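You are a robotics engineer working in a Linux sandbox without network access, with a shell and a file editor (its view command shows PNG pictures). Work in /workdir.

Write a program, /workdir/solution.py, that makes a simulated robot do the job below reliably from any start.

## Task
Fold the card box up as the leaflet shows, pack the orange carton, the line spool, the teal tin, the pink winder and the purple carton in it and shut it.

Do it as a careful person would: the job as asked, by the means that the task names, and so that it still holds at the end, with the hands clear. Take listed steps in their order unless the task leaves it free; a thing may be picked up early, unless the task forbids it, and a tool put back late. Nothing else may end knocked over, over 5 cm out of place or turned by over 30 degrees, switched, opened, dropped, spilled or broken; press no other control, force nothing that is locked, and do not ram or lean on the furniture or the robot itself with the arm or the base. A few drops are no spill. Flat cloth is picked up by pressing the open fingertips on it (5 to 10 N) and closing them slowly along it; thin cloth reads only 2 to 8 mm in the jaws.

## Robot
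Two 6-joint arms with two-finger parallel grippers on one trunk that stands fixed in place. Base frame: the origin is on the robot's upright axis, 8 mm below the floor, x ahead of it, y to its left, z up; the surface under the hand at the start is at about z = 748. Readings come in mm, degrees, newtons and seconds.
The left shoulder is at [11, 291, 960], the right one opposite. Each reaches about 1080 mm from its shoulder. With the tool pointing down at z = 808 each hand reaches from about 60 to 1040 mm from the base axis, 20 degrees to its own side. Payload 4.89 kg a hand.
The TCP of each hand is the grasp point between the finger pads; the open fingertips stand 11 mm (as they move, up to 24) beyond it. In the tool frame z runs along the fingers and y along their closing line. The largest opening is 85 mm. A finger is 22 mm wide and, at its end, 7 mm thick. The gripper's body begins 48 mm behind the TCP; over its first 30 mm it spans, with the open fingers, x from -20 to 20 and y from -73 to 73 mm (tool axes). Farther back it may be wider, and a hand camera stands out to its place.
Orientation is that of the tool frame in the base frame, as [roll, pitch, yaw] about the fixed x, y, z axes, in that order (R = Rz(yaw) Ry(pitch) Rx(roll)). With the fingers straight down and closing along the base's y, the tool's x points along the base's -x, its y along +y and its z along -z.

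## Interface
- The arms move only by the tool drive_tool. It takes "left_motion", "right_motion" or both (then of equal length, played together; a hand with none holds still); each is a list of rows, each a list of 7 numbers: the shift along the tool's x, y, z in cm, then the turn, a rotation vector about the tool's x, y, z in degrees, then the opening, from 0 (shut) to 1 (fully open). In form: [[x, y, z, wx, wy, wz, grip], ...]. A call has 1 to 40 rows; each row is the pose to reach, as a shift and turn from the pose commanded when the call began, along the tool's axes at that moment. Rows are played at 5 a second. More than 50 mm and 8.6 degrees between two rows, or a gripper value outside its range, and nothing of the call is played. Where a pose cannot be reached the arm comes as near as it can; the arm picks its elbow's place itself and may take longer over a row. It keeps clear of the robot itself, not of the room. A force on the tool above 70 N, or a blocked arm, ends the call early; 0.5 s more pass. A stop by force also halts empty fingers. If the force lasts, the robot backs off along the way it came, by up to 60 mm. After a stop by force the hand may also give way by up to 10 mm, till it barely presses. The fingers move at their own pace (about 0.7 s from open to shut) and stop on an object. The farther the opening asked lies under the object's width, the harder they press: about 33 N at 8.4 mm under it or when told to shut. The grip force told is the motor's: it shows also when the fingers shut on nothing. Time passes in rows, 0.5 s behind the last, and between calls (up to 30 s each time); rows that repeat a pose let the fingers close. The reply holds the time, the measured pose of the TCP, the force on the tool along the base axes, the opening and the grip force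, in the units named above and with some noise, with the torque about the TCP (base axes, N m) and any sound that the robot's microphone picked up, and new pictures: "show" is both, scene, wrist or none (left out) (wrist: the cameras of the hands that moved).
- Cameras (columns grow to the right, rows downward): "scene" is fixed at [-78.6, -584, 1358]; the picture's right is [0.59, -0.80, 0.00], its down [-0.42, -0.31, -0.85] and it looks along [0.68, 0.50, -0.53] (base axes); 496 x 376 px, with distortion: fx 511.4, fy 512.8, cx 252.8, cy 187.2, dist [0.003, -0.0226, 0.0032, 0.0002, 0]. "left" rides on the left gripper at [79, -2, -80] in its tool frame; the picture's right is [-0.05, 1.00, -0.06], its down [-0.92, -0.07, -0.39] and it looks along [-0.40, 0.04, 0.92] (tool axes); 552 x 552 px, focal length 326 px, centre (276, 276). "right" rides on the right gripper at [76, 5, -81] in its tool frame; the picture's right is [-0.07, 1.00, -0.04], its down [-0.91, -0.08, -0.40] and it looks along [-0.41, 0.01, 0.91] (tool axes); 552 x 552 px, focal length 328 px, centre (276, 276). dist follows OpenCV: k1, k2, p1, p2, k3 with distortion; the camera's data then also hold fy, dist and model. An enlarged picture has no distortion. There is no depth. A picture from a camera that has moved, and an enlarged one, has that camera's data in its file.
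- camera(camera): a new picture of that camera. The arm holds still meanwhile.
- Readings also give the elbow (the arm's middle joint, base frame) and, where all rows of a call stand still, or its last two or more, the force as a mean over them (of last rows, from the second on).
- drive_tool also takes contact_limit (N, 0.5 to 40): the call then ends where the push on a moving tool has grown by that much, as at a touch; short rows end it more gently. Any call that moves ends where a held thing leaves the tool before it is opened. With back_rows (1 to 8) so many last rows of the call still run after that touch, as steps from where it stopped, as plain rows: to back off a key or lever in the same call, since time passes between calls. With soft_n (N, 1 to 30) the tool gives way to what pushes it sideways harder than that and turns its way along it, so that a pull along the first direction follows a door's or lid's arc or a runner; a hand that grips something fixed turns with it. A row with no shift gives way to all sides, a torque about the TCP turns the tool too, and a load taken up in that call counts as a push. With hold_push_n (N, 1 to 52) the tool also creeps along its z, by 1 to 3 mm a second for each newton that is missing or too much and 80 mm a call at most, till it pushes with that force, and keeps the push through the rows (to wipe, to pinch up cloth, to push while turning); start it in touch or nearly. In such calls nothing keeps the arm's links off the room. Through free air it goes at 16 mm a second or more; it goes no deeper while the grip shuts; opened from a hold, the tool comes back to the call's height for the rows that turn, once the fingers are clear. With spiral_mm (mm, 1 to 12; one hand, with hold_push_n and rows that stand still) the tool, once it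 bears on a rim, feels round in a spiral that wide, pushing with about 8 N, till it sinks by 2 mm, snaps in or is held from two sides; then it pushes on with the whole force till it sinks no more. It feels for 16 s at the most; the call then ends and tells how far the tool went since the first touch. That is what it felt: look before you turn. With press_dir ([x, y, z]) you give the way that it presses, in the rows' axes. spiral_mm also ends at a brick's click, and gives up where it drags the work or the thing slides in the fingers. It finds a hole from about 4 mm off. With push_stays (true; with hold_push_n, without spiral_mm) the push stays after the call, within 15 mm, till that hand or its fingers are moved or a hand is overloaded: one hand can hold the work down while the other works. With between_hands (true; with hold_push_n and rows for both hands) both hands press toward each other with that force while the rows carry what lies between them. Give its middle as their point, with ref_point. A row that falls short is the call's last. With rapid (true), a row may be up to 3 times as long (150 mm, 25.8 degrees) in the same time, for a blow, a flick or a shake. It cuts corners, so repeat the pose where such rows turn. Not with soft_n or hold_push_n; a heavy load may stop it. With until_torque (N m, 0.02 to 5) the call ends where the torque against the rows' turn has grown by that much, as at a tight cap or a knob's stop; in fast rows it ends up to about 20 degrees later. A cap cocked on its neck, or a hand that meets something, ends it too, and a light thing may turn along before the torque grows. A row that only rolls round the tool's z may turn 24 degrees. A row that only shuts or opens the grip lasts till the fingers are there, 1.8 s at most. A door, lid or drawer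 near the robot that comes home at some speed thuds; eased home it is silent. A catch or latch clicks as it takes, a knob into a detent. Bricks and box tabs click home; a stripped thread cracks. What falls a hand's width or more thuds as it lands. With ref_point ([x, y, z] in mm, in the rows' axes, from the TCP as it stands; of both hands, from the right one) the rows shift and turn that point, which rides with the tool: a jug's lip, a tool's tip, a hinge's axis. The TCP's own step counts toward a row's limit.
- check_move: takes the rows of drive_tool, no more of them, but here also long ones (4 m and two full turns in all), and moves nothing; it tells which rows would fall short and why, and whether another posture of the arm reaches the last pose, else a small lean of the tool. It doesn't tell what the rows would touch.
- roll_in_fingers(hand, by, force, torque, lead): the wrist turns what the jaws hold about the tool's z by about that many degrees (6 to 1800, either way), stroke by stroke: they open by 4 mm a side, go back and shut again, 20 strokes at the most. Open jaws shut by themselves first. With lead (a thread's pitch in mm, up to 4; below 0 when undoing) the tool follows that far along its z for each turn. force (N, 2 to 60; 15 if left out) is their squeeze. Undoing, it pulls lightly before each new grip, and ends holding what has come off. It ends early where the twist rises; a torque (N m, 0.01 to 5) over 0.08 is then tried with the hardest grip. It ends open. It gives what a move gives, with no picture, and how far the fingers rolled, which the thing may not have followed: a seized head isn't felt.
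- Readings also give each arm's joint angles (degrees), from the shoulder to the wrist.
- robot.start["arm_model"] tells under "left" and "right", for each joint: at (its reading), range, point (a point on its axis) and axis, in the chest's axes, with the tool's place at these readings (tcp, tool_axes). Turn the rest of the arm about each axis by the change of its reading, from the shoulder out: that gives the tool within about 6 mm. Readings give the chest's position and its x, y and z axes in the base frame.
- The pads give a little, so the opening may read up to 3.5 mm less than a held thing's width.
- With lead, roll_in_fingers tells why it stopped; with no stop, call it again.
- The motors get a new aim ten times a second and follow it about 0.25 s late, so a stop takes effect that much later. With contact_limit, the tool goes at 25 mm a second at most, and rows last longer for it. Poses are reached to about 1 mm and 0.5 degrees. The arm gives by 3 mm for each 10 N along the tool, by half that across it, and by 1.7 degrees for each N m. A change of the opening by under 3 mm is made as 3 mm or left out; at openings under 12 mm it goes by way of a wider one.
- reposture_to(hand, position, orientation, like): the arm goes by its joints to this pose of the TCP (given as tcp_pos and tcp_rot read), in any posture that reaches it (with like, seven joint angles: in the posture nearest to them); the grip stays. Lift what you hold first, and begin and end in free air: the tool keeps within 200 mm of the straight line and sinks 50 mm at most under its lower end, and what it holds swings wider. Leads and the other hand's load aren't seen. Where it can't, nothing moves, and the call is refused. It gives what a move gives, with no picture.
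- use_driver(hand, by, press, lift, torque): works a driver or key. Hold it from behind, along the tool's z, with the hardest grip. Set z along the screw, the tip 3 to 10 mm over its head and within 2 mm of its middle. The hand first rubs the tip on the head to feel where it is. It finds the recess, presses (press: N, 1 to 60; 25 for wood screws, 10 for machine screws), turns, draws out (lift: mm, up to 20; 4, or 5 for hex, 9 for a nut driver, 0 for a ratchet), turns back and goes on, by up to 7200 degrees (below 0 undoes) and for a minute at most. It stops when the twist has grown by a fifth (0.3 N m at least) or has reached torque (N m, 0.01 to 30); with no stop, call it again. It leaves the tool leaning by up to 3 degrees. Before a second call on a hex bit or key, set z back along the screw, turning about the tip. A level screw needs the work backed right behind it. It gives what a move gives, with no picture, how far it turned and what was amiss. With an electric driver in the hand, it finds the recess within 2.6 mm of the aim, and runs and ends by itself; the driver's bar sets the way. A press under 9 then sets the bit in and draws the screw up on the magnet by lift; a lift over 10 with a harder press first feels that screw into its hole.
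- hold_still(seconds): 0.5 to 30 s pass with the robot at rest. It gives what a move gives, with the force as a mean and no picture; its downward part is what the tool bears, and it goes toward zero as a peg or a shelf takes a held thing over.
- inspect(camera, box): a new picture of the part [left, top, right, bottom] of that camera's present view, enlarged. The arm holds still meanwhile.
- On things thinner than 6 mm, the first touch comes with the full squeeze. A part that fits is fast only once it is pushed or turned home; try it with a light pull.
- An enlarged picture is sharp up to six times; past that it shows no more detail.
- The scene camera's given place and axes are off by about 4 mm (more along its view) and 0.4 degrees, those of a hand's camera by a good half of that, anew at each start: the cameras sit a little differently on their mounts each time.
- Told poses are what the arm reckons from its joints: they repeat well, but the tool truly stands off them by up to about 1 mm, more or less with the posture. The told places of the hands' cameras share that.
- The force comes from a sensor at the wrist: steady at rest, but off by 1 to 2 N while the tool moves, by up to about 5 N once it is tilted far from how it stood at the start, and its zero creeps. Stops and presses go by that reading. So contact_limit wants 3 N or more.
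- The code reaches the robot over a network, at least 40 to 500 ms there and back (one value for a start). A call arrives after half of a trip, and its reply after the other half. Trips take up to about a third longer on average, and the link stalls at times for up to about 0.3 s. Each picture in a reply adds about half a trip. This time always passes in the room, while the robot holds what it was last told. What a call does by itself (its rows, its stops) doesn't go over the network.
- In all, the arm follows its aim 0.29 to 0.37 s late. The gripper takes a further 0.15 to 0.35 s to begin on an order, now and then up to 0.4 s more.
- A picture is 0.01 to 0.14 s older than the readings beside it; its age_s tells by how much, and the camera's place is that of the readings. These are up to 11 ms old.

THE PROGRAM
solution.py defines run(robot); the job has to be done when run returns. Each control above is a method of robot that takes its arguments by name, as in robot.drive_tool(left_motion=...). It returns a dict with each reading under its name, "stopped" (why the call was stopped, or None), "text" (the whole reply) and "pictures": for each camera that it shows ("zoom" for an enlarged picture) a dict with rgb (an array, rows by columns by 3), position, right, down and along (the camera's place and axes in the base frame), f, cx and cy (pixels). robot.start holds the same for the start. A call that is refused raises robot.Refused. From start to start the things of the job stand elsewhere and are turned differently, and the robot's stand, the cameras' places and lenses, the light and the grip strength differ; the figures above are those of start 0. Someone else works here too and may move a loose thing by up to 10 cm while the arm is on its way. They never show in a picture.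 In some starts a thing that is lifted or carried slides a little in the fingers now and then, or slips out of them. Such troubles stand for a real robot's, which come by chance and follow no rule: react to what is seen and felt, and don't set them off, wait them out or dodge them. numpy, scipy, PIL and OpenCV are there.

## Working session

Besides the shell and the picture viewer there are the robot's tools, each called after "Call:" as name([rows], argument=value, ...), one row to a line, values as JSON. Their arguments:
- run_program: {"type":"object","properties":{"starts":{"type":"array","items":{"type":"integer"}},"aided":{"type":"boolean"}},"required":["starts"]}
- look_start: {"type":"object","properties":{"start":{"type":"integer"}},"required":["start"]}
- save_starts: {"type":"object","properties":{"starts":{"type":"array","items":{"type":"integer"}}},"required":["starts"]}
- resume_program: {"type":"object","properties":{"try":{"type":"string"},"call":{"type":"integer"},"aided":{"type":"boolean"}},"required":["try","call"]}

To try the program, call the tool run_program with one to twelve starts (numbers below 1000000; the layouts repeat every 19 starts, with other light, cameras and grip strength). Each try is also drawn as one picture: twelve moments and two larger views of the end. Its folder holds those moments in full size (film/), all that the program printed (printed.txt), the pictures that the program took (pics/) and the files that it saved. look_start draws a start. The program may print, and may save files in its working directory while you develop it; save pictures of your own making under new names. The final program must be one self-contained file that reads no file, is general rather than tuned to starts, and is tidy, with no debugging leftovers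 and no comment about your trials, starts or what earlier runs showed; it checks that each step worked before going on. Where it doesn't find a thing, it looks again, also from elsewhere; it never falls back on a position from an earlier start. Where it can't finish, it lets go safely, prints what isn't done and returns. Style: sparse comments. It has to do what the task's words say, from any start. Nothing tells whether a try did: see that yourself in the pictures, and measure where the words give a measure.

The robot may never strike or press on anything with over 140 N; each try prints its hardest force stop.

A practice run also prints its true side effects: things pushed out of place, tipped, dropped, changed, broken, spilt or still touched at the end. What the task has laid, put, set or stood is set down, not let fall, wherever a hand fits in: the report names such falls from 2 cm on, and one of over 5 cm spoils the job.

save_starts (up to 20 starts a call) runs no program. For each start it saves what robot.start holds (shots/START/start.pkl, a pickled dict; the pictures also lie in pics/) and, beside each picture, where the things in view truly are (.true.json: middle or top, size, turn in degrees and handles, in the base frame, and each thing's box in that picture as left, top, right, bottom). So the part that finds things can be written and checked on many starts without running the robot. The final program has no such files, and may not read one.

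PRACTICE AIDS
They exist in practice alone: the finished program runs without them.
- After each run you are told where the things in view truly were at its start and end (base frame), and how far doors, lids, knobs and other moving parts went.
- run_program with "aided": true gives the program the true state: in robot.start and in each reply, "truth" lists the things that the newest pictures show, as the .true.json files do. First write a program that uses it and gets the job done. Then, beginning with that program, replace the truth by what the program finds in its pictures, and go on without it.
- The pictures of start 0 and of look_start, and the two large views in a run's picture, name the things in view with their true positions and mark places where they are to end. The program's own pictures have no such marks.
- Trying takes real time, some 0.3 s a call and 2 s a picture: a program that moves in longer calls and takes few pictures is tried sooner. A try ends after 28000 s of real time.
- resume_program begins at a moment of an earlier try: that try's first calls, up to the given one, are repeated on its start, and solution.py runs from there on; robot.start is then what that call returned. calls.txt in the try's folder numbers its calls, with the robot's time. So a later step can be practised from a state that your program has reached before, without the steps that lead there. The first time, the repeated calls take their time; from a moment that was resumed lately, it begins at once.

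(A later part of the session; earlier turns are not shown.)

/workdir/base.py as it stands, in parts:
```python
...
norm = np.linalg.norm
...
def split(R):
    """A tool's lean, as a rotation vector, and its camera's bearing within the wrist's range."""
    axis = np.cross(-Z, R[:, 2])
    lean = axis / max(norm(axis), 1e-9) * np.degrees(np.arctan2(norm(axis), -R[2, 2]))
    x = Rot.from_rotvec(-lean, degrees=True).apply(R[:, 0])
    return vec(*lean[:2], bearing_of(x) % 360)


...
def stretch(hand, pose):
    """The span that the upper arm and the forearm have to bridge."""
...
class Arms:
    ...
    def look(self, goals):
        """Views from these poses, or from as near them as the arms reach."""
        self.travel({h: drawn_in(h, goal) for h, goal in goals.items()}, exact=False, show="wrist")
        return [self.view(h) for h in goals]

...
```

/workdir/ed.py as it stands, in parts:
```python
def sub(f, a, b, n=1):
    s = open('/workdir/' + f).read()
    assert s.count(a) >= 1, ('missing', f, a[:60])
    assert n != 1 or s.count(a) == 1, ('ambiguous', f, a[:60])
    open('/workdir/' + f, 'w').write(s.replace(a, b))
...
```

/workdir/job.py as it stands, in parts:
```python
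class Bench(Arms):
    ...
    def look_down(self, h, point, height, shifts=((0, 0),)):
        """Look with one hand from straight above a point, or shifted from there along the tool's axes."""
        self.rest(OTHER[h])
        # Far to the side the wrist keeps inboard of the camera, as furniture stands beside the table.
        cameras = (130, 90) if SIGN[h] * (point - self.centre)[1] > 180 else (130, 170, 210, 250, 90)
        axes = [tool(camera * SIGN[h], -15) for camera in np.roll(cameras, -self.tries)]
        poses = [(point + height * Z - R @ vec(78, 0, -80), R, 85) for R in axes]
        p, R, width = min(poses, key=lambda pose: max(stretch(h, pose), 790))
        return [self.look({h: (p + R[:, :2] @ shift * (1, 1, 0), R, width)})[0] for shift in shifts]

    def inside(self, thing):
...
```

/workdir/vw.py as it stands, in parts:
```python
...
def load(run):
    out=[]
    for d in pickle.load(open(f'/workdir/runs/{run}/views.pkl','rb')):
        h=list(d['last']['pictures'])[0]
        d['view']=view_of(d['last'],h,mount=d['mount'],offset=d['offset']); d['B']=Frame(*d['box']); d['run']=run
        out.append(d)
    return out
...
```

```bash
cd /workdir && cat see.py things.py
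```

```text
class View:
    """A hand camera's picture. The mount is a small shift and turn of the camera in its own axes."""

    def __init__(self, picture, pose, mount=np.zeros(6), offset=np.zeros(3)):
        self.rgb, self.pose = picture["rgb"], pose
        self.grey = self.rgb.min(2).astype(np.float32)
        self.offset = offset
        self.told = vec(*picture["position"]), np.array([picture[k] for k in ("right", "down", "along")])
        self.f, self.c = picture["f"], vec(picture["cx"], picture["cy"]) - 0.5
        self.seat(mount)

    def seat(self, mount):
        eye, axes = self.told
        self.mount = mount
        self.eye = eye - self.offset + mount[:3] @ axes
        self.axes = Rot.from_rotvec(mount[3:], degrees=True).as_matrix() @ axes

    def project(self, points):
        q = (points - self.eye) @ self.axes.T
        return self.c + self.f * q[..., :2] / np.maximum(q[..., 2:], 1.0)

    def ground(self, pixels, z):
        q = (np.asarray(pixels, float) - self.c) / self.f
        ray = np.concatenate([q, np.ones_like(q[..., :1])], -1) @ self.axes
        return self.eye + ray * (z - self.eye[2]) / np.minimum(ray[..., 2:], -0.05)

    def sees(self, points):
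        """Which points are in the picture and not behind the open fingers."""
        p, R = self.pose
        eye, ray = (self.eye - p) @ R, (points - self.eye) @ R
        cross = eye + ray * (13 - eye[0]) / np.minimum(ray[..., :1], -1e-3)
        across, along = abs(cross[..., 1]), cross[..., 2]
        hidden = (along < 17) & ((across > 27) | (along < -35)) & (across < 66 - along / 2)
        uv = self.project(points)
        return ~hidden & (uv > 4).all(-1) & (uv < vec(*self.grey.shape[::-1]) - 5).all(-1)

    def sample(self, image, points):
        return pick(image, self.project(points))


def pick(image, uv):
    uv = uv.astype(np.float32)
    return cv2.remap(image, uv[..., 0], uv[..., 1], cv2.INTER_LINEAR, borderMode=cv2.BORDER_REPLICATE)


def grid(centre, half_x, half_y, cell):
    gx, gy = np.mgrid[-half_x:half_x + 1:cell, -half_y:half_y + 1:cell]
    return centre + np.dstack([gx, gy, 0 * gx])


def blank_panels():
    """Each panel of the flat blank: parent, a point on its crease, the bearing away from that, outline.

    The origin is on the table under the floor's middle, with y toward the lid.
    """
    def both(*half):
        return list(half) + [(-x, y) for x, y in reversed(half)]

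    panels = {
        "floor": ("table", (0, 59), -90, both((91.5, -59), (91.5, 59))),
        "front": ("floor", (0, -59), -90, both((93, -97.2), (93, -59))),
        "top": ("front", (0, -97.2), -90, both((89, -103.7), (89, -97.2))),
        "inner": ("top", (0, -103.7), -90, both((86, -140.5), (88.5, -103.7))),
        "back": ("table", (0, 59), 90, both((91, 59), (91, 97))),
        "lid": ("back", (0, 97), 90, both((87, 97), (87, 205.3))),
        "flap": ("lid", (0, 205.3), 90, both((82, 205.3), (70, 234))),
    }
    for s in (1, -1):
        for name, parent, point, bearing, shape in (
                ("side", "floor", (91.5, 0), 0, [(91.5, -55.5), (129.5, -55.5), (129.5, 55.9), (91.5, 55.9)]),
                ("back ear", ("side", s), (0, 55.9), 90,
                 [(94.5, 55.9), (127.5, 55.9), (127.5, 80.5), (117.5, 100.5), (94.5, 100.5)]),
                ("front ear", ("side", s), (0, -55.5), -90,
                 [(94.5, -55.5), (127.5, -55.5), (127.5, -84.5), (117.5, -105), (94.5, -105)]),
                ("tab", "inner", (0, -140.5), -90, [(32, -140.5), (35, -143.5), (65.5, -143.5), (68.5, -140.5)]),
                ("wing", "lid", (87, 0), 0,
                 [(87, 102.3), (96, 105.3), (104, 113.2), (111, 123.5), (117, 135), (117, 186), (87, 198)])):
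            panels[name, s] = (parent, (s * point[0], point[1]), 90 + s * (bearing - 90),
                               [(s * x, y) for x, y in shape])
    return panels


PANELS = blank_panels()
LID = ("back", "lid", "flap", ("wing", 1), ("wing", -1))
CUT_EDGES = {"side": ((129.5, -50), (129.5, 50)), "wing": ((117, 135), (117, 186)), "flap": ((-66, 234), (66, 234)),
             "back ear": ((127.5, 64), (125.5, 90)), "front ear": ((127.5, -64), (125.5, -94))}
CARD = 3.0
BLANK_MIDDLE = vec(0, 46, 0)
HINGE = vec(0, 59, CARD / 2)


def placements(frame, folds):
    """For each panel, the turn and shift that take the flat blank's points to the room."""
    placed = {"table": (frame.R, frame.o)}
    for name, (parent, point, bearing, _) in PANELS.items():
        R, o = placed[parent]
        if folds.get(name):
            Q, hinge = rot([sin(bearing), -cos(bearing), 0], folds[name]), vec(*point, CARD / 2)
            R, o = R @ Q, o + R @ (hinge - Q @ hinge)
        placed[name] = R, o
    return placed


def faces(view, frame, folds):
    """The corners of the face that each panel shows, on the blank and in the picture."""
    placed = placements(frame, folds)
    for name, (_, _, _, shape) in PANELS.items():
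        R, o = placed[name]
        corners = np.c_[shape, np.full(len(shape), CARD * ((view.eye - o) @ R[:, 2] > CARD / 2))]
        yield name, corners, view.project(corners @ R.T + o)


def silhouette(view, frame, folds):
    mask = np.zeros(view.grey.shape, np.uint8)
    for _, _, uv in faces(view, frame, folds):
        cv2.fillPoly(mask, [np.int32(np.round(uv * 16))], 1, shift=4)
    return cv2.morphologyEx(mask, cv2.MORPH_CLOSE, np.ones((7, 7), np.uint8))


def trace(view, frame, folds, span, only=PANELS):
    """Follow the box's expected outline: per panel its points, their normals and the edges seen near them."""
    mask, placed = silhouette(view, frame, folds), placements(frame, folds)
    steps = np.arange(-span - 2, span + 2.1, 0.25)
    found = {}
    for name, corners, uv in faces(view, frame, folds):
        if name not in only:
            continue
        points, normals = [], []
        for a, b, u, v in zip(corners, np.roll(corners, -1, 0), uv, np.roll(uv, -1, 0)):
            length = norm(b - a)
            n = vec(v[1] - u[1], u[0] - v[0]) / max(norm(v - u), 1e-6)
            for t in np.arange(3, length - 2, 3.0):
                points.append(a + (b - a) * t / length)
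                normals.append(n * np.sign(n @ (u - uv.mean(0))))
        points, normals = np.array(points), np.array(normals)
        world = points @ placed[name][0].T + placed[name][1]
        at = view.project(world)
        beyond = pick(mask, at[:, None] + normals[:, None] * vec(2.5, 5)[:, None])
        use = view.sees(world) & ~beyond.any(1)
        if use.any():
            points, normals, at = points[use], normals[use], at[use]
            level = pick(view.grey, at[:, None] + normals[:, None] * steps[:, None])
            drop = cv2.blur(level[:, :-8] - level[:, 8:], (5, 1))
            best, rows = drop.argmax(1), np.arange(len(at))
            clear = (drop[rows, best] > 0.16 * level[rows, best] + 4) & (abs(steps[best + 4]) <= span)
            found[name] = points, normals, at + normals * steps[best + 4, None], clear
    return found


def misfit(view, frame, folds, traced):
    placed = placements(frame, folds)
    return {name: np.where(clear, ((view.project(points @ placed[name][0].T + placed[name][1]) - edges)
                                   * normals).sum(1), 9.0)
            for name, (points, normals, edges, clear) in traced.items()}


def refine(views, frame, folds, only=PANELS, free=(), calibrate=False):
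    """Fit the box's place and its free folds to its edges; with calibrate, also the mount of the camera."""
    def model(x):
        for view in views if calibrate else ():
            view.seat(x[-6:])
        bent = {name: folds[name] + change for name, change in zip(free, x[3:])}
        return Frame(frame.o + vec(x[0], x[1], 0), frame.yaw + x[2]), {**folds, **bent}

    def residuals(x):
        moved = model(x)
        off = np.concatenate([[]] + [r for v, t in zip(views, traced) for r in misfit(v, *moved, t).values()])
        return np.r_[off / np.sqrt(1 + (off * 3 / span) ** 2), x / leeway]

    leeway = np.r_[[30] * (3 + len(free)), [1, 1, 1, 0.1, 0.1, 0.1] * calibrate]
    x = 0.0 * leeway
    for span in (12, 6, 3):
        traced = [trace(view, *model(x), span, only) for view in views]
        x = least_squares(residuals, x, max_nfev=12).x
    return model(x)


def likeness(views, frame, folds, only=PANELS):
    """The share of the expected outline that lies on edges in the pictures."""
    off = np.concatenate([[]] + [r for view in views
                                 for r in misfit(view, frame, folds, trace(view, frame, folds, 3, only)).values()])
    return np.exp(-(off / 1.8) ** 4).sum() / max(len(off), 15)


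def fold_angle(view, frame, folds, name):
    """A raised panel's angle, told by its brown cut edge; 0 where none shows."""
    kind, s = name if isinstance(name, tuple) else (name, 1)
    parent, point, bearing, _ = PANELS[name]
    R, o = placements(frame, folds)[parent]
    edge = np.c_[np.linspace(*CUT_EDGES[kind], 40) * (s, 1) - point, np.zeros(40)]
    angles = np.arange(-70 if "ear" in kind else 25, 140)
    lines = np.array([edge @ rot([sin(bearing), -cos(bearing), 0], -a) + vec(*point, CARD / 2) for a in angles])
    brown = np.float32(np.log(cv2.GaussianBlur(np.float32(view.rgb), (0, 0), 1) + 10) @ [1, 0, -1])
    merit = np.median(view.sample(brown - cv2.GaussianBlur(brown, (0, 0), 4), lines @ R.T + o), axis=1)
    return angles[merit.argmax()] if merit.max() > 0.055 else 0


def search(views, centre, shapes):
    """The box's rough place, wherever it lies around a point on the table, folded in one of these ways."""
    cell, half = 5, 240
    points = grid(centre, 300 + half, 300 + half, cell)
    window = grid(centre, half, half, cell)
    maps = []
    for view in views:
        level, seen = np.log(view.sample(view.grey, points) + 8), view.sees(points)
        maps.append(np.float32(seen * np.clip((level - np.median(level[seen]) - 0.4) * 5, -1, 1)))
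    best = -np.inf, None
    for folds, yaw in product(shapes, range(0, 360, 6)):
        frame = Frame(centre - rz(yaw) @ BLANK_MIDDLE, yaw)
        score = 0
        for view, bright in zip(views, maps):
            shape = np.zeros(window.shape[:2], np.uint8)
            for _, _, uv in faces(view, frame, folds):
                corners = (view.ground(uv, centre[2]) - window[0, 0])[:, 1::-1] / cell
                cv2.fillPoly(shape, [np.int32(np.round(corners))], 1)
            ring = cv2.dilate(shape, np.ones((7, 7), np.uint8)) - shape
            score = score + cv2.matchTemplate(bright, np.float32(shape / shape.sum() - ring / ring.sum()), cv2.TM_CCORR)
        i, j = np.unravel_index(score.argmax(), score.shape)
        if score[i, j] > best[0]:
            best = score[i, j], Frame(frame.o + points[i, j] - window[0, 0], yaw)
    return best[1]


SIZES = {"orange carton": (92, 26, 20), "line spool": (50, 50, 18), "teal tin": (42, 42, 20),
         "pink winder": (70, 20, 19), "purple carton": (46, 34, 20)}
ORANGE, SPOOL, TIN, WINDER, PURPLE = SIZES
LINE = "line on the spool"
SHAPES = {**SIZES, LINE: (45, 45, 12)}
HUES = {ORANGE: (20, 17), WINDER: (330, 23), PURPLE: (270, 33), TIN: (180, 35)}
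LABELS = {ORANGE: (80.5, 18.2), SPOOL: (33.3, 33.3), TIN: (28.3, 28.3), PURPLE: (40.5, 23.8)}
CARRY_HEIGHT = 47
Grip = namedtuple("Grip", "hand R across opening height room")


def solid(name, scale):
    """Points that span a thing, about its middle."""
    length, width, _ = size = SHAPES[name]
    rim = [(cos(a), sin(a)) for a in range(0, 360, 15)] if length == width else product((1, -1), (1, -1))
    return np.array([(x, y, z) for x, y in rim for z in (1, -1)]) * size * scale / 2


class Thing:
    """A thing that lies flat: the middle of its foot, the bearing of its length, its size against the usual one."""

    def __init__(self, name, foot, yaw, scale, doubt=0.0):
        self.name, self.foot, self.yaw, self.scale, self.doubt = name, foot, yaw, scale, doubt
        self.length, self.width, self.height = vec(*SIZES[name]) * scale
        self.round, self.waist = name in (SPOOL, TIN), 7
        self.radius = self.width / 2 if self.round else np.hypot(self.length, self.width) / 2

    def at(self, foot, yaw):
        return Thing(self.name, vec(*foot), yaw, self.scale)

    def holds(self):
        """The ways to take it: the camera's bearing, the width between the fingers, and a drawback."""
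        turns = range(0, 360, 15) if self.round else (90, 270) if self.name == PURPLE else (0, 180)
        return [(self.yaw + turn, self.length if self.name == PURPLE else self.width, 0) for turn in turns]

    def gap(self, points):
        """The distance of points from the thing's outline."""
        q = abs(Frame(self.foot, self.yaw).local(points)[..., :2])
        if self.round:
            return norm(q, axis=-1) - self.radius
        q = q - vec(self.length, self.width) / 2
        return norm(np.maximum(q, 0), axis=-1) + np.minimum(q.max(-1), 0)


class Askew(Thing):
    """A thing in any posture."""

    def __init__(self, name, middle, axes, scale, doubt):
        self.axes, self.points = axes, solid(name, scale) @ axes.T
        depth = self.points[:, 2].max()
        super().__init__(name, middle - depth * Z, bearing_of(axes[:, 0]), scale, doubt)
        self.middle, self.waist = middle, max(depth - 10, 7)

    def holds(self):
        lines = [rz(bearing_of(self.axes[:, 2]) + a) @ X for a in range(0, 180, 15)] if self.round else self.axes.T
        holds = []
        for line, turn in product(lines, (90, 270)):
            across, on_faces = np.ptp(self.points @ rz(bearing_of(line))[:, 0]), abs(line @ self.axes[:, 2])
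            slant = min(on_faces, np.sqrt(abs(1 - on_faces ** 2))) if self.round else abs(line[2])
            if across < 77 and slant < 0.75:
                holds.append((bearing_of(line) + turn, across, 30 * slant + 10 * on_faces))
        return holds


def finger_spots(camera, opening):
    """Where the fingers stand around the grasp point, seen from above."""
    spots = [(x, s * (opening / 2 + y), 0) for x, y, s in product((-11, 0, 11), (0, 6, 12), (1, -1))]
    return spots @ rz(camera).T


def has_hue(name, hue):
    return abs(wrap(hue - HUES[name][0])) < HUES[name][1]


def blobs(mask, solidity=0.0):
    contours, tree = cv2.findContours(np.uint8(mask), cv2.RETR_CCOMP, cv2.CHAIN_APPROX_SIMPLE)
    for k, contour in enumerate(contours):
        if tree[0, k, 3] < 0 and len(contour) > 3:
            hull = cv2.convexHull(contour)[:, 0]
            if 100 < cv2.contourArea(hull) < 40000 and cv2.contourArea(contour) >= solidity * cv2.contourArea(hull):
                spread = hull[:, None] + 0.4 * np.array([(1, 0), (0, 1), (-1, 0), (0, -1)])
                yield cv2.convexHull(np.float32(spread.reshape(-1, 2)))[:, 0]


def rectangle(points):
    centre, (a, b), yaw = cv2.minAreaRect(np.float32(points[:, :2]))
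    return centre, max(a, b), min(a, b), yaw + 90 * (b > a)


def greenness(view):
    return np.float32(np.log(cv2.blur(view.rgb, (5, 5)) + 4.0) @ [-0.5, 1, -0.5])


def outlines(view, name, z, solidity=0.0):
    """The outlines of the patches that have a thing's colour, by several standards of strictness."""
    hue, saturation, value = cv2.split(cv2.cvtColor(np.float32(view.rgb), cv2.COLOR_RGB2HSV))
    if name in (SPOOL, LINE):
        green = greenness(view)
        green -= np.percentile(green, 75)
        flange, line = (green < -0.055) & (cv2.blur(saturation, (3, 3)) < 0.4), (green > 0.08) & (saturation < 0.55)
        value /= np.median(value[green > np.percentile(green, 60)])
        if name == SPOOL:
            masks = [line | flange & (value < most) for most in (0.55, 0.65, 0.75, 0.9, 1.2, 9)]
        else:
            masks = [(green > least) & (saturation < 0.55) & (value > 0.8) for least in (0.02, 0.045, 0.08)]
        masks = [cv2.morphologyEx(np.uint8(mask), cv2.MORPH_OPEN, np.ones((5, 5), np.uint8)) for mask in masks]
    else:
        masks = [np.uint8(has_hue(name, hue) & (saturation > least + 0.07 * (name == TIN)) & (saturation * value > 18))
                 for least in (0.22, 0.35, 0.5)]
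    bridge = int(7 * view.f / max(view.eye[2] - z, 100)) * 2 + 1 if name == WINDER else 5 if name in HUES else 9
    for mask in masks:
        yield from blobs(cv2.morphologyEx(mask, cv2.MORPH_CLOSE, np.ones((bridge, bridge), np.uint8)), solidity)


def by_colour(view, z):
    """Things told by their coloured outline."""
    for name in (ORANGE, WINDER, PURPLE):
        length, width, height = SIZES[name]
        for hull in outlines(view, name, z):
            top, bottom = view.ground(hull, z + height), view.ground(hull, z)
            area, foot = cv2.intersectConvexConvex(np.float32(top[:, :2]), np.float32(bottom[:, :2]))
            if area > 0.5 * length * width and view.sees(top).all():
                centre, a, b, yaw = rectangle(foot[:, 0])
                doubt = norm([(a / length - 1) / 0.25, (b - width * a / length) / 7, (1 - area / (a * b)) / 0.3])
                yield Thing(name, vec(*centre, z), yaw, a / length, doubt)


def by_label(view, z):
    """Things told by their white label and the colour of the rim around it."""
    rgb = np.float32(view.rgb)
    turn = np.arange(0, 360, 10)
    circle = np.c_[cos(turn), sin(turn), 0 * turn]
    square = circle / abs(circle).max(1, keepdims=True)
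    for level in range(60, 255, 8):
        for hull, (name, (length, width)) in product(blobs(view.grey > level), LABELS.items()):
            edge = view.ground(hull, z + SIZES[name][2])
            centre, a, b, yaw = rectangle(edge)
            scale = (a + b) / (length + width)
            fill = cv2.contourArea(np.float32(edge[:, :2])) / (a * b) / (np.pi / 4 if length == width else 1)
            doubt = norm([(scale - 1) / 0.25, (b - width * scale) / 4, (fill - 1) / 0.17])
            if doubt > 1 or not view.sees(edge).all():
                continue
            sizes = np.array([vec(a, b, 0) / 4, vec(a, b, 0) / 2 - 2.2, vec(a, b, 0) / 2 + 2.2])
            rings = Frame([*centre, edge[0, 2]], yaw).point(sizes[:, None] * (circle if length == width else square))
            core, inside, around = view.sample(rgb, rings)
            label, rim = np.percentile(inside, 70, axis=0) + 1, np.median(around, axis=0) + 1
            contrast = label.min() - rim.min()
            hue, saturation, value = cv2.cvtColor(np.float32([[rim / label]]), cv2.COLOR_RGB2HSV)[0, 0]
            fits = saturation < 0.23 and value < 0.75 if name == SPOOL else saturation > 0.13 and has_hue(name, hue)
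            even = label.min() > 0.88 * np.percentile(core.min(1), 70) and (around.min(1) < level).mean() > 0.9
            if fits and even and contrast > 0.15 * label.min():
                yield Thing(name, vec(*centre, z), yaw, scale, np.hypot(doubt, (level - rim.min()) / contrast * 2 - 1))


def find_things(views, z):
    sightings = [(thing.doubt + norm(thing.foot - view.eye) / 300, thing)
                 for view in views for thing in (*by_colour(view, z), *by_label(view, z)) if thing.doubt < 1]
    found = {}
    for _, thing in sorted(sightings, key=lambda sighting: sighting[0]):
        if thing.name not in found and all(other.gap(thing.foot) > 0 for other in found.values()):
            found[thing.name] = thing
    return found


def lying_flat(views, name, z):
    """The thing, if views from several sides agree that it lies flat at this height."""
    sightings = [thing for view in views for thing in find_things([view], z).values() if thing.name == name]
    feet = [thing.foot for thing in sightings]
    if len(feet) > 1 and norm(np.ptp(feet, axis=0)) < 3.5:
        return sightings[0].at(np.mean(feet, axis=0), sightings[0].yaw)


def patches(view, name, z):
    """The places and outlines of the patches that could be a thing in some posture."""
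    _, width, height = size = SHAPES[name]
    for hull in outlines(view, name, z, 0.6 if name == LINE else 0.8):
        edge = view.ground(hull, z + 20)
        centre, a, b, _ = rectangle(edge)
        fits = 0.8 * width < a < 1.35 * norm(size) and 0.6 * height < b < 1.4 * np.hypot(width, height)
        if fits and view.sees(edge).all():
            yield vec(*centre, z + 20), hull


def fit_solid(views, name, near, scale):
    """A thing's posture from its outline in several views; None if they do not show it near this point."""
    z, rays = near[2] - 20, np.array([(cos(a), sin(a)) for a in range(0, 360, 10)]).T
    extents = [[(hull @ rays).max(0) for place, hull in patches(view, name, z) if norm(place - near) < 45]
               for view in views]
    seen = [(view, np.median(extent, axis=0)) for view, extent in zip(views, extents) if extent]
    if len(seen) < 2:
        return None
    points = solid(name, scale)

    def shown(view, middle, axes):
        toward = (view.eye - middle) @ axes * (1, 1, 0)
        behind = np.minimum(points @ toward, 0) / (toward @ toward + 1) * (name == LINE)
        return (view.project((points - np.outer(behind, toward)) @ axes.T + middle) @ rays).max(0)

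    def residuals(x):
        axes = rot(x[3:], 1)
        sunk = max(z - x[2] + (points @ axes[2]).max(), 0)
        return np.concatenate([[20 * sunk], *(shown(view, x[:3], axes) - extent for view, extent in seen)])

    starts = Rot.from_euler("xyz", list(product((-60, 0, 60), (-50, 0, 50), (0, 60, 120))), degrees=True)
    fit = min((least_squares(residuals, np.r_[near, turn], loss="soft_l1", max_nfev=30)
               for turn in starts.as_rotvec(degrees=True)), key=lambda fit: fit.cost)
    doubt = np.mean(abs(fit.fun)) / 3
    return Askew(SPOOL if name == LINE else name, fit.x[:3], rot(fit.x[3:], 1), scale, doubt) if doubt < 1 else None


def table_map(views, box, things):
    """Points around the flat blank, and how far each lies from anything but bare table, the blank and the things."""
    points = grid(box.point(BLANK_MIDDLE), 520, 520, 5)
    around = abs(norm(points - box.point(BLANK_MIDDLE), axis=2) - 200) < 30
    votes, blank = 0, False
    for view in views:
        seen = view.sees(points)
        card = view.sample(silhouette(view, box, {}), points) * seen > 0
        if card.any() and (seen & around).any():
            green = view.sample(greenness(view), points)
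            green -= np.median(green[card])
            usual = np.median(green[seen & around])
            votes = votes + seen * np.where((green > max(0.035, usual / 2)) & (green < usual + 0.12), 1, -1)
            blank = blank | card
    free = (votes > 0) | (cv2.dilate(np.uint8(blank), np.ones((7, 7), np.uint8)) > 0)
    for thing in things:
        free |= thing.gap(points) < 22
    free = cv2.medianBlur(np.uint8(free), 5)
    _, islands, stats, _ = cv2.connectedComponentsWithStats(1 - free)
    free[stats[islands, cv2.CC_STAT_AREA] < 60] = 1
    return points, 5 * cv2.distanceTransform(np.pad(free, 1), cv2.DIST_L2, 5)[1:-1, 1:-1]
```

```bash
cd /workdir && cat dev.py; cat ed.py; ls runs | tail -30; ls
```

```text
# ---- development harness ----
import pickle, sys, base64, zlib, time, traceback
TR = {}; NC = [0]; VIEWS = []; JOB = [None]
def log(*a):
    with open("log.txt", "a") as f: print(*a, file=f)
def upd(r):
    seen = {}
    for t in r.get("truth", []):
        TR[t["name"]] = t; seen[t["name"]] = t
    return seen
def short(n):
    return "".join(w[0] for w in n.split()[2:]).upper() if n != "card box lid" else "LID"
def L(a, d=0): return ",".join("%.*f" % (d, x) for x in a)
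def angles(seen): return " ".join("%s=%d" % (short(n), t["now"]) for n, t in sorted(seen.items()) if "now" in t and abs(t["now"]) >= 1)
class Spy:
    def __init__(self, robot):
        self.r = robot; self.start = robot.start; self.Refused = robot.Refused
    def __getattr__(self, name):
        f = getattr(self.r, name)
        def call(**kw):
            fr = sys._getframe(1); names = []
            while fr and fr.f_code.co_name not in ("attempt", "run", "spied"):
                if fr.f_code.co_name not in ("drive", "move"): names.append(fr.f_code.co_name)
                fr = fr.f_back
            if names and names[0] in SHOW and name == "drive_tool": kw.setdefault("show", SHOW[names[0]])
            try: r = f(**kw)
            finally: NC[0] += 1
            j = JOB[0]; j.last = r; seen = upd(r)
            B = j.box or Frame([0, 0, 742], 0)
            s = "%d t%.0f %s" % (NC[0], r["time"], "<".join(names[:3]))
            for h in HANDS:
                if h + "_motion" in kw or norm(j.force(h)) > 6:
                    s += " %s[%s] F[%s] w%.1f/%.0f" % (h[0].upper() if h + "_motion" in kw else h[0], L(B.local(j.fingertip(h)), 1), L(j.force(h) @ B.R), j.width(h), r[h + "_finger_force"])
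            if names and names[0] == 'prise': s += ' lean ' + L(split(B.R.T @ j.pose('left' if 'left_motion' in kw else 'right')[1])[:2], 1)
            if seen and r.get("pictures"):
                s += " | " + angles(seen)
                if "card box" in seen:
                    b = seen["card box"]; s += " box[%s] %.1f tilt%d" % (L(B.local(b["centre"])), wrap(b["yaw"] - B.yaw), b["tilt"])
            if r["stopped"] and "blocked" in r["stopped"]: s += " " + " ".join("%s tcp[%s] elbow[%s] q[%s]" % (h, L(r[h + "_tcp_pos"]), L(r[h + "_elbow"]), L(r[h + "_joint angles"])) for h in HANDS if h + "_joint angles" in r)
            log(s)
            ex = [l for l in r["text"].split("\n") if not l.startswith(("time", "left_", "right_", "chest", "left joints", "right joints", "taken")) and "of its own" not in l and not l.startswith("stops so far")]
            if ex: log("   !", " / ".join(ex).replace("; the commanded pose now lies on the row's line, as far along as the tool got", "").replace("the force on the tool changed by as much as was asked", "touch"))
            return r
        return call
SHOW = {}
_fit = Bench.fit_box
def fit_box(self, view, frame, *a):
    pre = dict(self.folds)
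    ok = _fit(self, view, frame, *a)
    b = TR.get("card box")
    VIEWS.append(dict(call=NC[0], last=self.last, mount=view.mount, offset=view.offset.copy(), guess=(frame.o.copy(), frame.yaw), box=(self.box.o.copy(), self.box.yaw), folds=pre, truth=dict(TR), ok=ok))
    log("   fit", ok, "like %.2f/%.2f" % (likeness([view], self.box, self.folds, LID), likeness([view], self.box, self.folds)), "at", L(self.box.o), "%.0f" % self.box.yaw, "back %.0f" % self.folds.get("back", 0), "err " + L([*self.box.local(b["centre"])[:2], wrap(b["yaw"] - self.box.yaw)], 1) if b else "")
    return ok
Bench.fit_box = fit_box
_fa = fold_angle
def fold_angle(view, frame, folds, name):
    a = _fa(view, frame, folds, name); log("   angle", name, a); return a
_ft = find_things
def find_things(views, z):
    f = _ft(views, z); j = JOB[0]; seen = {t["name"]: t for t in j.last.get("truth", [])}
    if len(views) == 1 and "back" in j.folds and z > j.table + 2:
        log("   things", " ".join("%s[%s]" % (n[:4], L(j.box.local(t["centre"])) + (" y%d" % wrap(t["yaw"] - j.box.yaw, 90) if n not in (SPOOL, TIN) else "") + (" TILT%d" % t["tilt"] if t["tilt"] else "") + (" e" + L((f[n].foot - t["centre"]) @ j.box.R[:, :2]) if n in f else " unseen")) for n, t in seen.items() if n in SIZES and abs(j.box.local(t["centre"])[:2]).max() < 100))
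    return f
_fs = fit_solid; SOLIDS = []
def fit_solid(views, name, near, scale):
    t = _fs(views, name, near, scale); j = JOB[0]; T = TR.get(SPOOL if name == LINE else name)
    SOLIDS.append(dict(call=NC[0], views=[v.__dict__ for v in views], name=name, near=near, scale=scale, truth=T, table=j.table, box=(j.box.o.copy(), j.box.yaw)))
    pickle.dump(SOLIDS, open("solids.pkl", "wb"))
    log("   solid", name, "true", T and (L(j.box.local(T["centre"])), T["tilt"]), "fit", t and (L(j.box.local(t.middle)), round(np.degrees(np.arccos(abs(t.axes[2, 2])))), "doubt %.2f" % t.doubt))
    return t
_carry = Bench.carry; DROPS = []
def carry(self, grip, *spots, **options):
    if DROPS and options.get("show") and self.held[0] == DROPS[0][0]:
        _, x, y, z, lean, *cam = DROPS.pop(0); h = grip.hand; assert abs(lean) <= 55 and z >= 45; grip = grip._replace(R=tool(*cam)) if cam else grip
        _carry(self, grip, *spots[:-1], self.box.point([x, y, 0])); R = grip.R @ rot(Y, lean); w = self.cmd[h][2]
        self.move(h, tip(self.box.point([x, y, z + 25]), grip.R, w), tip(self.box.point([x, y, z + 25]), R, w), tip(self.box.point([x, y, z]), R, w), step=5, contact_limit=8)
        self.move(h, tip(self.box.point([x, y, z]), R, w + 20), wait=3)
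        self.move(h, tip(self.box.point([x, y, 120]), R, w + 20), tip(self.box.point([x, y, 120]), grip.R, w + 20))
        MISSES[0] -= 1
        raise Missed("test drop")
    return _carry(self, grip, *spots, **options)
Bench.carry = carry
_attempt = Bench.attempt
def attempt(self, step, *args):
    def spied(*a):
        try: return step(*a)
        except (Missed, self.robot.Refused) as e:
            log("   MISSED", NC[0], step.__name__, a, e); MISSES[0] += 1
            if MISSES[0] > MAXMISS: raise SystemError("too many")
            raise
    return _attempt(self, spied, *args)
Bench.attempt = attempt
MISSES = [0]; MAXMISS = 3; STATE = []; STOP = 99
def run(robot):
    robot = Spy(robot); upd(robot.start)
    job = JOB[0] = Job(robot)
    first = 0
    if STATE:
        first, NC[0], d, tr = min([pickle.loads(zlib.decompress(base64.b64decode(s))) for s in STATE], key=lambda s: sum(norm(s[2]["cmd"][h][0] - job.cmd[h][0]) for h in HANDS)); TR.update(tr)
        d["box"] = Frame(*d["box"]); d["things"] = {t[0]: Thing(*t) for t in d["things"]}
        d["spots"] = grid(d["spots"], 520, 520, 5); d["room"] = d["room"].astype(float)
        job.__dict__.update(d)
        if "scales" not in d: job.scales = {n: t.scale for n, t in job.things.items()}
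    try:
        for k, (name, *step) in list(enumerate(job.steps()))[first:STOP]:
            log("== step", k, name, "call", NC[0])
            if k:
                d = {a: b for a, b in job.__dict__.items() if a not in ("robot", "last", "sight")}
                d.update(box=(job.box.o, job.box.yaw), things=[(t.name, t.foot, t.yaw, t.scale) for t in job.things.values()], spots=job.spots[104, 104], room=np.uint8(np.minimum(job.room, 255)))
                pickle.dump((k, NC[0], d, TR), open("state%d.pkl" % k, "wb"))
            job.attempt(*step)
            if not k: log("   centre", L(job.centre), "blank", L(job.box.point(BLANK_MIDDLE)), "offset", job.offset[LEFT][2], list(job.things))
        print("finished")
    except Exception as e:
        print("ENDED in step", k, repr(e)[:100]); log("ENDED", "" if isinstance(e, (SystemError, Missed)) else traceback.format_exc())
    print("t=%.0f" % job.last["time"], angles(TR))
    pickle.dump(VIEWS, open("views.pkl", "wb"))
def sub(f, a, b, n=1):
    s = open('/workdir/' + f).read()
    assert s.count(a) >= 1, ('missing', f, a[:60])
    assert n != 1 or s.count(a) == 1, ('ambiguous', f, a[:60])
    open('/workdir/' + f, 'w').write(s.replace(a, b))
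def method(f, name, new):
    """Replace a function or method by new text."""
    import re
    s = open('/workdir/' + f).read()
    m = re.search(r'^( *)def %s\(' % name, s, re.M); ind = m.group(1)
    e = re.search(r'\n+(?= {0,%d}\S)' % len(ind), s[m.end():])
    end = m.end() + e.start() if e else len(s.rstrip())
    open('/workdir/' + f, 'w').write(s[:m.start()] + new.strip('\n') + s[end:])
056_start1909
057_start1901
057_start1902
057_start1905
057_start1907
058_start1902
059_start1902
060_start1902
061_start1902
062_start1902
063_start1902
064_start1902
065_start1902
066_start1902
067_start13
067_start17
067_start1902
067_start1904
067_start1907
067_start1908
068_start1910
068_start1911
068_start1912
068_start1913
068_start1914
068_start1915
068_start1916
068_start1917
068_start1918
068_start1919
__pycache__
avg.npy
base.py
cal.pkl
cl
data.py
dev.py
ed.py
ev.py
ev2.py
fa.py
ff.py
gs.py
job.py
last2.py
lg
mk
mont.py
ms.py
old
ov.py
pics
pt.py
pv.py
room.py
runs
see.py
sh.py
sheet.py
shots
so.py
solution.py
sp.py
sr.py
sr2.py
start0
t.py
things.py
tl.py
tm.py
tt.py
v
vw.py
zm
```

```bash
cd /workdir && ls runs/068_start1917 | head; cat runs/068_start1917/printed.txt; grep -n -i "stop\|force" runs/068_start1917/calls.txt | grep -v "as was asked" | head; ls shots | head -50; python3 - <<'E'
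import json,glob
seen={}
for d in sorted(glob.glob('shots/*'),key=lambda s:int(s.split('/')[1])):
    n=int(d.split('/')[1])
    if n>18: continue
    for f in glob.glob(d+'/**/*.true.json',recursive=True):
        j=json.load(open(f))
        ts=j if isinstance(j,list) else j.get('things',j)
        for t in ts:
            if 'leaflet' in t['name'] or 'stand' in t['name']:
                seen[(n,t['name'])]={k:v for k,v in t.items() if k not in('box','name')}
for k,v in seen.items(): print(k,v)
E
```

```text
calls.txt
film
film.png
pics
printed.txt
solution.py
Setback: stopped in row 7 (left hand): the force on the tool passed its limit at 70 N (the readings are from after the stop); the commanded pose is now the measured one.
The box is folded, packed and shut.
0
1
10
11
12
13
14
15
16
17
18
19
2
20
21
22
23
24
25
26
27
28
29
3
30
31
32
33
34
35
36
37
38
39
4
40
41
42
43
44
45
46
47
48
49
5
50
51
52
53
(6, 'card box leaflet') {'centre': [840.0, -18.0, 878.0], 'size': [420.0, 193.0, 265.0], 'yaw': -85.0, 'tilt': 0, 'foot_top_z': [745.0, 1010.0]}
```

```bash
cd /workdir && ls shots/6 shots/6/pics; ls runs/068_start1917/pics | wc -l; ls runs/068_start1917/pics | sed -n 1,200p | tr '\n' ' '; sed -n 1,5p runs/068_start1917/calls.txt; grep -n "stop" runs/068_start1917/calls.txt | head -20; cat sheet.py
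```

```text
shots/6:
pics
start.pkl

shots/6/pics:
000_left.json
000_left.png
000_left.true.json
000_right.json
000_right.png
000_right.true.json
000_scene.json
000_scene.png
000_scene.true.json
112
000_left.json 000_left.png 000_right.json 000_right.png 000_scene.json 000_scene.png 001_left.json 001_left.png 001_right.json 001_right.png 002_left.json 002_left.png 002_right.json 002_right.png 004_left.json 004_left.png 004_right.json 004_right.png 005_left.json 005_left.png 005_right.json 005_right.png 016_right.json 016_right.png 018_right.json 018_right.png 033_left.json 033_left.png 034_left.json 034_left.png 036_left.json 036_left.png 037_left.json 037_left.png 038_left.json 038_left.png 040_left.json 040_left.png 041_left.json 041_left.png 042_left.json 042_left.png 057_right.json 057_right.png 077_right.json 077_right.png 087_left.json 087_left.png 106_left.json 106_left.png 126_right.json 126_right.png 146_left.json 146_left.png 154_left.json 154_left.png 171_right.json 171_right.png 192_right.json 192_right.png 196_right.json 196_right.png 205_left.json 205_left.png 223_right.json 223_right.png 243_right.json 243_right.png 261_right.json 261_right.png 262_right.json 262_right.png 273_right.json 273_right.png 281_right.json 281_right.png 283_left.json 283_left.png 288_left.json 288_left.png 294_left.json 294_left.png 296_right.json 296_right.png 301_right.json 301_right.png 306_right.json 306_right.png 307_right.json 307_right.png 313_right.json 313_right.png 318_right.json 318_right.png 323_right.json 323_right.png 325_left.json 325_left.png 331_left.json 331_left.png 336_left.json 336_left.png 338_right.json 338_right.png 343_right.json 343_right.png 349_right.json 349_right.png 357_left.json 357_left.png 379_left.json 379_left.png 1 3.8 s drive_tool
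2 6.7 s drive_tool
3 9.8 s drive_tool
4 15.2 s drive_tool
5 19.0 s drive_tool
import sys,glob,cv2,numpy as np
d,a,b=sys.argv[1],int(sys.argv[2]),int(sys.argv[3]); s=int(sys.argv[4]) if len(sys.argv)>4 else 276; n=1660//s
ims=[]
for f in sorted(glob.glob(f'runs/{d}/pics/*.png')):
    k=f.split('/')[-1]
    if a<=int(k[:3])<=b:
        im=cv2.resize(cv2.imread(f),(s,s),interpolation=cv2.INTER_AREA); cv2.putText(im,k[:5],(4,16),0,0.55,(0,255,255),1); ims.append(im)
n=min(n,len(ims))
while len(ims)%n: ims.append(0*ims[0])
cv2.imwrite('v/a.png',np.vstack([np.hstack(ims[i:i+n]) for i in range(0,len(ims),n)]))
```

View /workdir/runs/068_start1917/film.png

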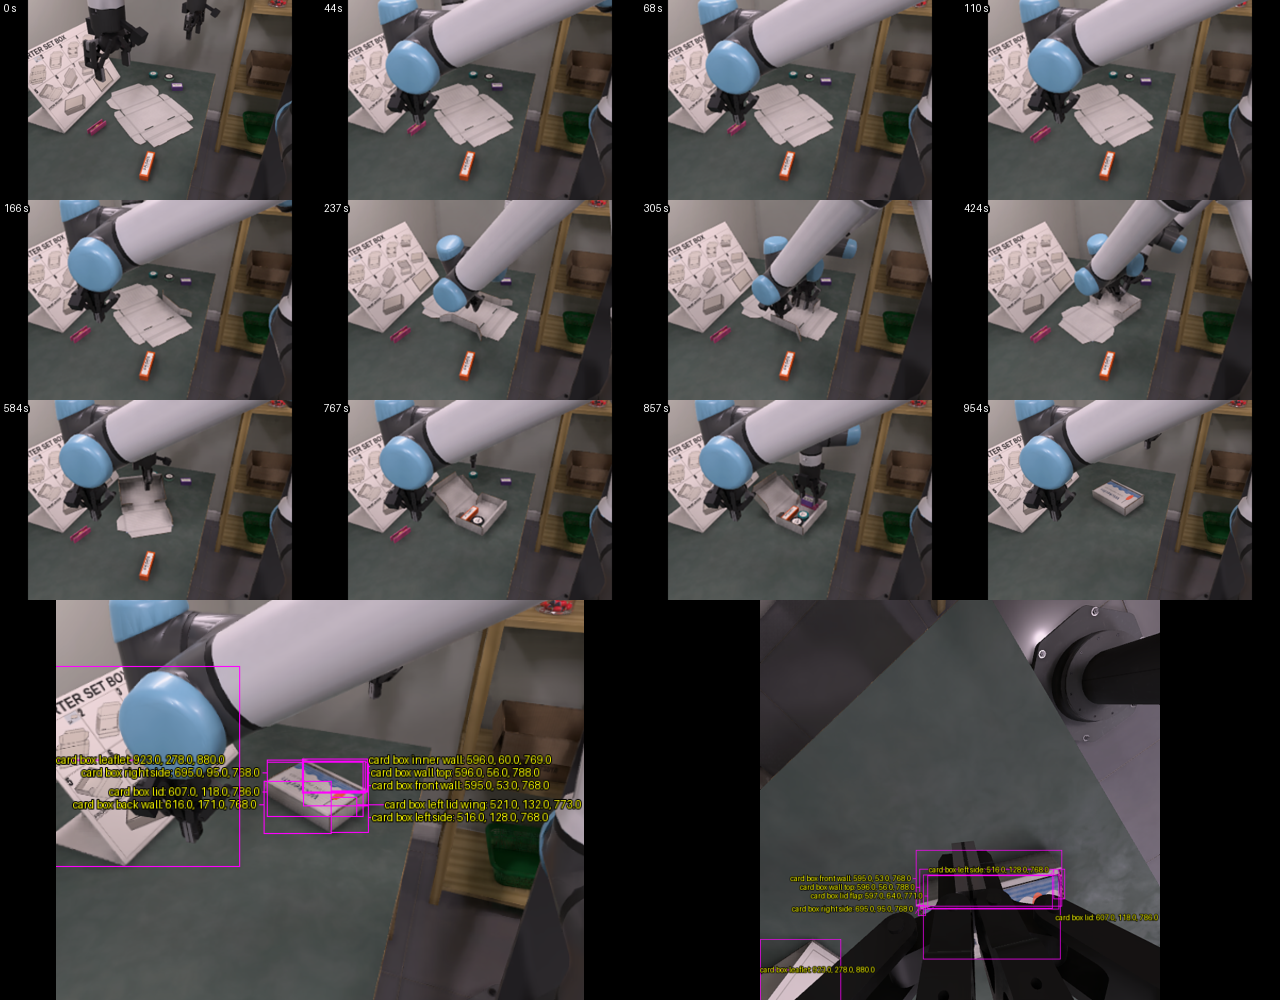

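```bash
cd /workdir && python3 sheet.py 068_start1917 33 42 400; python3 - <<'E'
import json
for k in (33,34,36,37,38,40,41,42):
    j=json.load(open(f'/workdir/runs/068_start1917/pics/{k:03d}_left.json'))
    print(k,{a:j[a] for a in j if a in('position','right','down','along')})
E
sed -n 30,45p runs/068_start1917/calls.txt; cat room.py | head -60
```

```text
33 {'position': [699.7, 460.1, 917.3], 'right': [0.9981, 0.0026, -0.0622], 'down': [0.0285, -0.9071, 0.4198], 'along': [-0.0553, -0.4208, -0.9054]}
34 {'position': [695.7, 378.1, 1062.6], 'right': [0.7179, 0.6949, -0.0421], 'down': [0.6908, -0.7035, 0.1673], 'along': [0.0867, -0.1492, -0.985]}
36 {'position': [807.7, 370.5, 1015.7], 'right': [0.7183, 0.6944, -0.0416], 'down': [0.6903, -0.7038, 0.1679], 'along': [0.0873, -0.1493, -0.985]}
37 {'position': [695.6, 380.2, 1061.9], 'right': [0.9965, 0.0694, -0.0474], 'down': [0.0765, -0.9826, 0.1697], 'along': [-0.0348, -0.1728, -0.9844]}
38 {'position': [787.4, 411.0, 1008.1], 'right': [0.1078, 0.9932, -0.0438], 'down': [0.9804, -0.0988, 0.1704], 'along': [0.1649, -0.0613, -0.9844]}
40 {'position': [682.1, 347.7, 1006.8], 'right': [0.1082, 0.9931, -0.0439], 'down': [0.9802, -0.0993, 0.1714], 'along': [0.1659, -0.0616, -0.9842]}
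41 {'position': [759.8, 252.0, 1006.7], 'right': [0.1081, 0.9933, -0.0407], 'down': [0.9807, -0.1, 0.1681], 'along': [0.1628, -0.058, -0.985]}
42 {'position': [751.1, 418.2, 918.0], 'right': [0.9978, 0.006, -0.066], 'down': [0.033, -0.909, 0.4156], 'along': [-0.0575, -0.4169, -0.9071]}
30 90.0 s drive_tool
31 92.1 s drive_tool
32 94.5 s drive_tool
33 96.1 s drive_tool
34 97.5 s drive_tool
35 99.5 s drive_tool
36 100.5 s drive_tool
37 104.4 s drive_tool
38 106.0 s drive_tool
39 107.8 s drive_tool
40 110.2 s drive_tool
41 114.2 s drive_tool
42 118.4 s drive_tool
43 121.2 s drive_tool
44 123.7 s drive_tool
45 126.3 s drive_tool
import cv2,glob,numpy as np,json,pickle
def ground(j,uv,z):
    r=np.array(j['right'])*(uv[0]-j['cx'])/j['f']+np.array(j['down'])*(uv[1]-j['cy'])/j.get('fy',j['f'])+np.array(j['along']); p=np.array(j['position']); return (p+r*(z-p[2])/r[2]).round()
if __name__=='__main__':
    j=json.load(open('runs/066_start1902/pics/351_scene.json'))
    print('1902 post',ground(j,(560/1.5,412/1.5),0),'corner',ground(j,(557/1.5,230/1.5),743),'front',ground(j,(507/1.5,560/1.5),743),'right',ground(j,(290/1.5,187/1.5),743))
    for k,post,corner,front in ((14,(1576-1320,683-500),(1573-1320,591-500),(1490-1320,745-500)),(18,(1241-990,947-750),(1237-990,853-750),(1197-990,997-750))):
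        j=json.load(open(glob.glob(f'shots/{k}/pics/*scene.json')[0])); s=496/330
        print(k,'post',ground(j,np.array(post)*s,0),'corner',ground(j,np.array(corner)*s,743),'front',ground(j,np.array(front)*s,743))
    S=pickle.load(open('shots/2/start.pkl','rb'))
    for jn in S['arm_model']['right']['joints']: print(jn)
    for k in range(19):
        T=json.load(open(glob.glob(f'shots/{k}/pics/*scene.true.json')[0])); T=T if isinstance(T,list) else T['things']
        S=pickle.load(open(f'shots/{k}/start.pkl','rb'))
        print(k,'R',np.round(S['right_tcp_pos'][:2]),'q1',S['right_joint angles'][0],'box',[np.round(t['centre'][:2]).tolist() for t in T if t['name']=='card box'],'ymin',min([np.round(t['centre'][:2]).tolist() for t in T if 'card box' not in t['name']],key=lambda p:p[1]))
```

View /workdir/v/a.png

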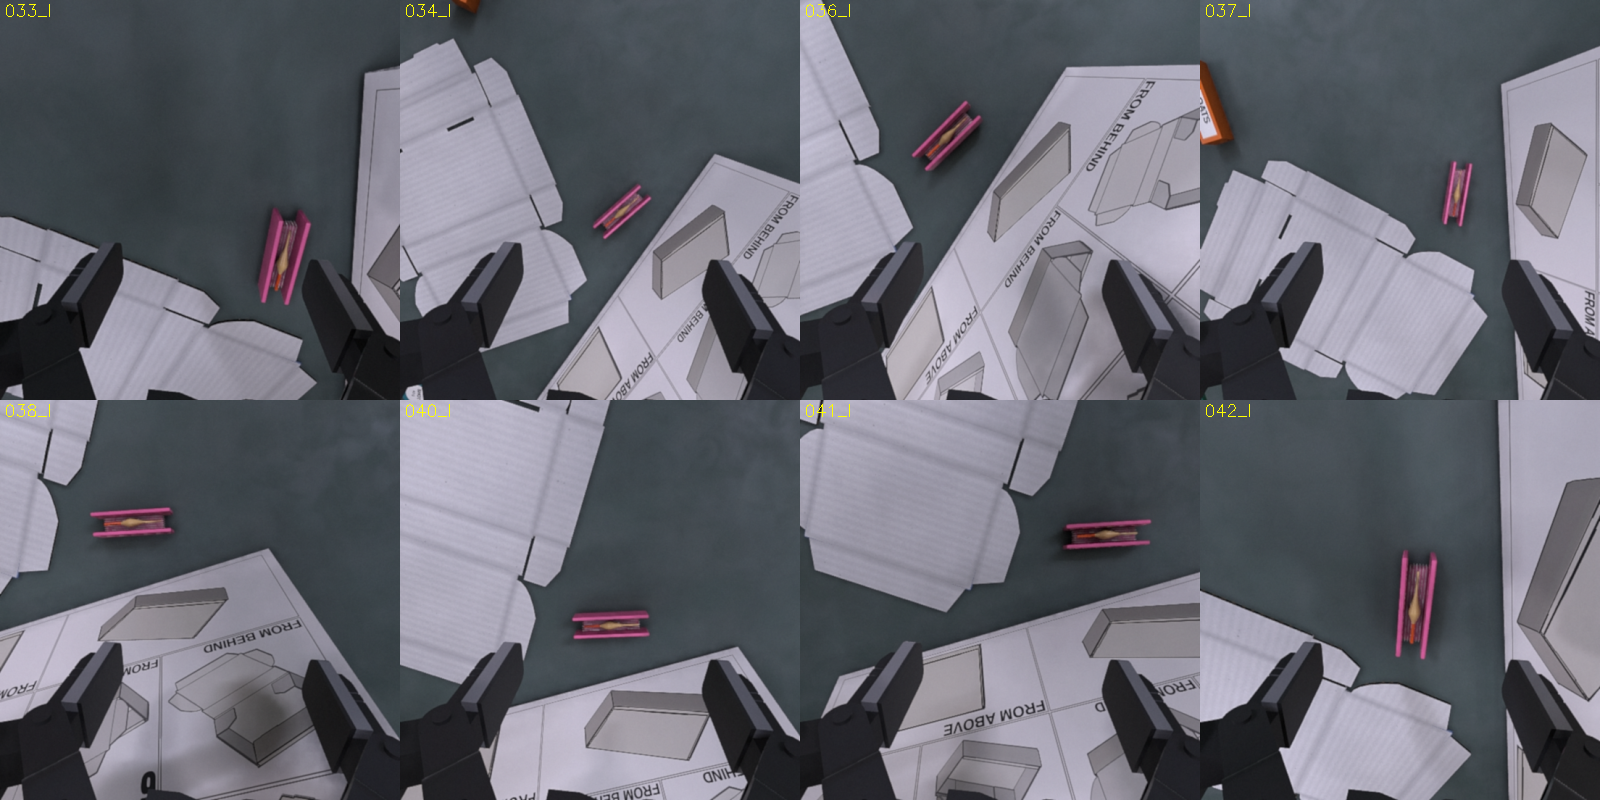

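```bash
cd /workdir && python3 - <<'E'
from ed import *
sub('job.py','''        p, R, width = min(poses, key=lambda pose: max(stretch(h, pose), 790))
        return [self.look({h: (p + R[:, :2] @ shift * (1, 1, 0), R, width)})[0] for shift in shifts]
''','''        p, R, _ = min(poses, key=lambda pose: max(stretch(h, pose), 790))
        return [self.look({h: self.over_table(p + R[:, :2] @ shift * (1, 1, 0), R)})[0] for shift in shifts]

    def over_table(self, p, R):
        """The nearest pose that keeps the open fingers about over bare table, clear of the leaflet on its stand."""
        for finger in 65 * R[:, 1], -65 * R[:, 1]:
            ways = (self.spots[self.room > 0] - p - finger) * (1, 1, 0)
            way = ways[norm(ways, axis=1).argmin()]
            p = p + way * (1 - 45 / max(norm(way), 45))
        return p, R, 85
''')
E
./mk 'STOP=2'
```

```text
(no output)
```

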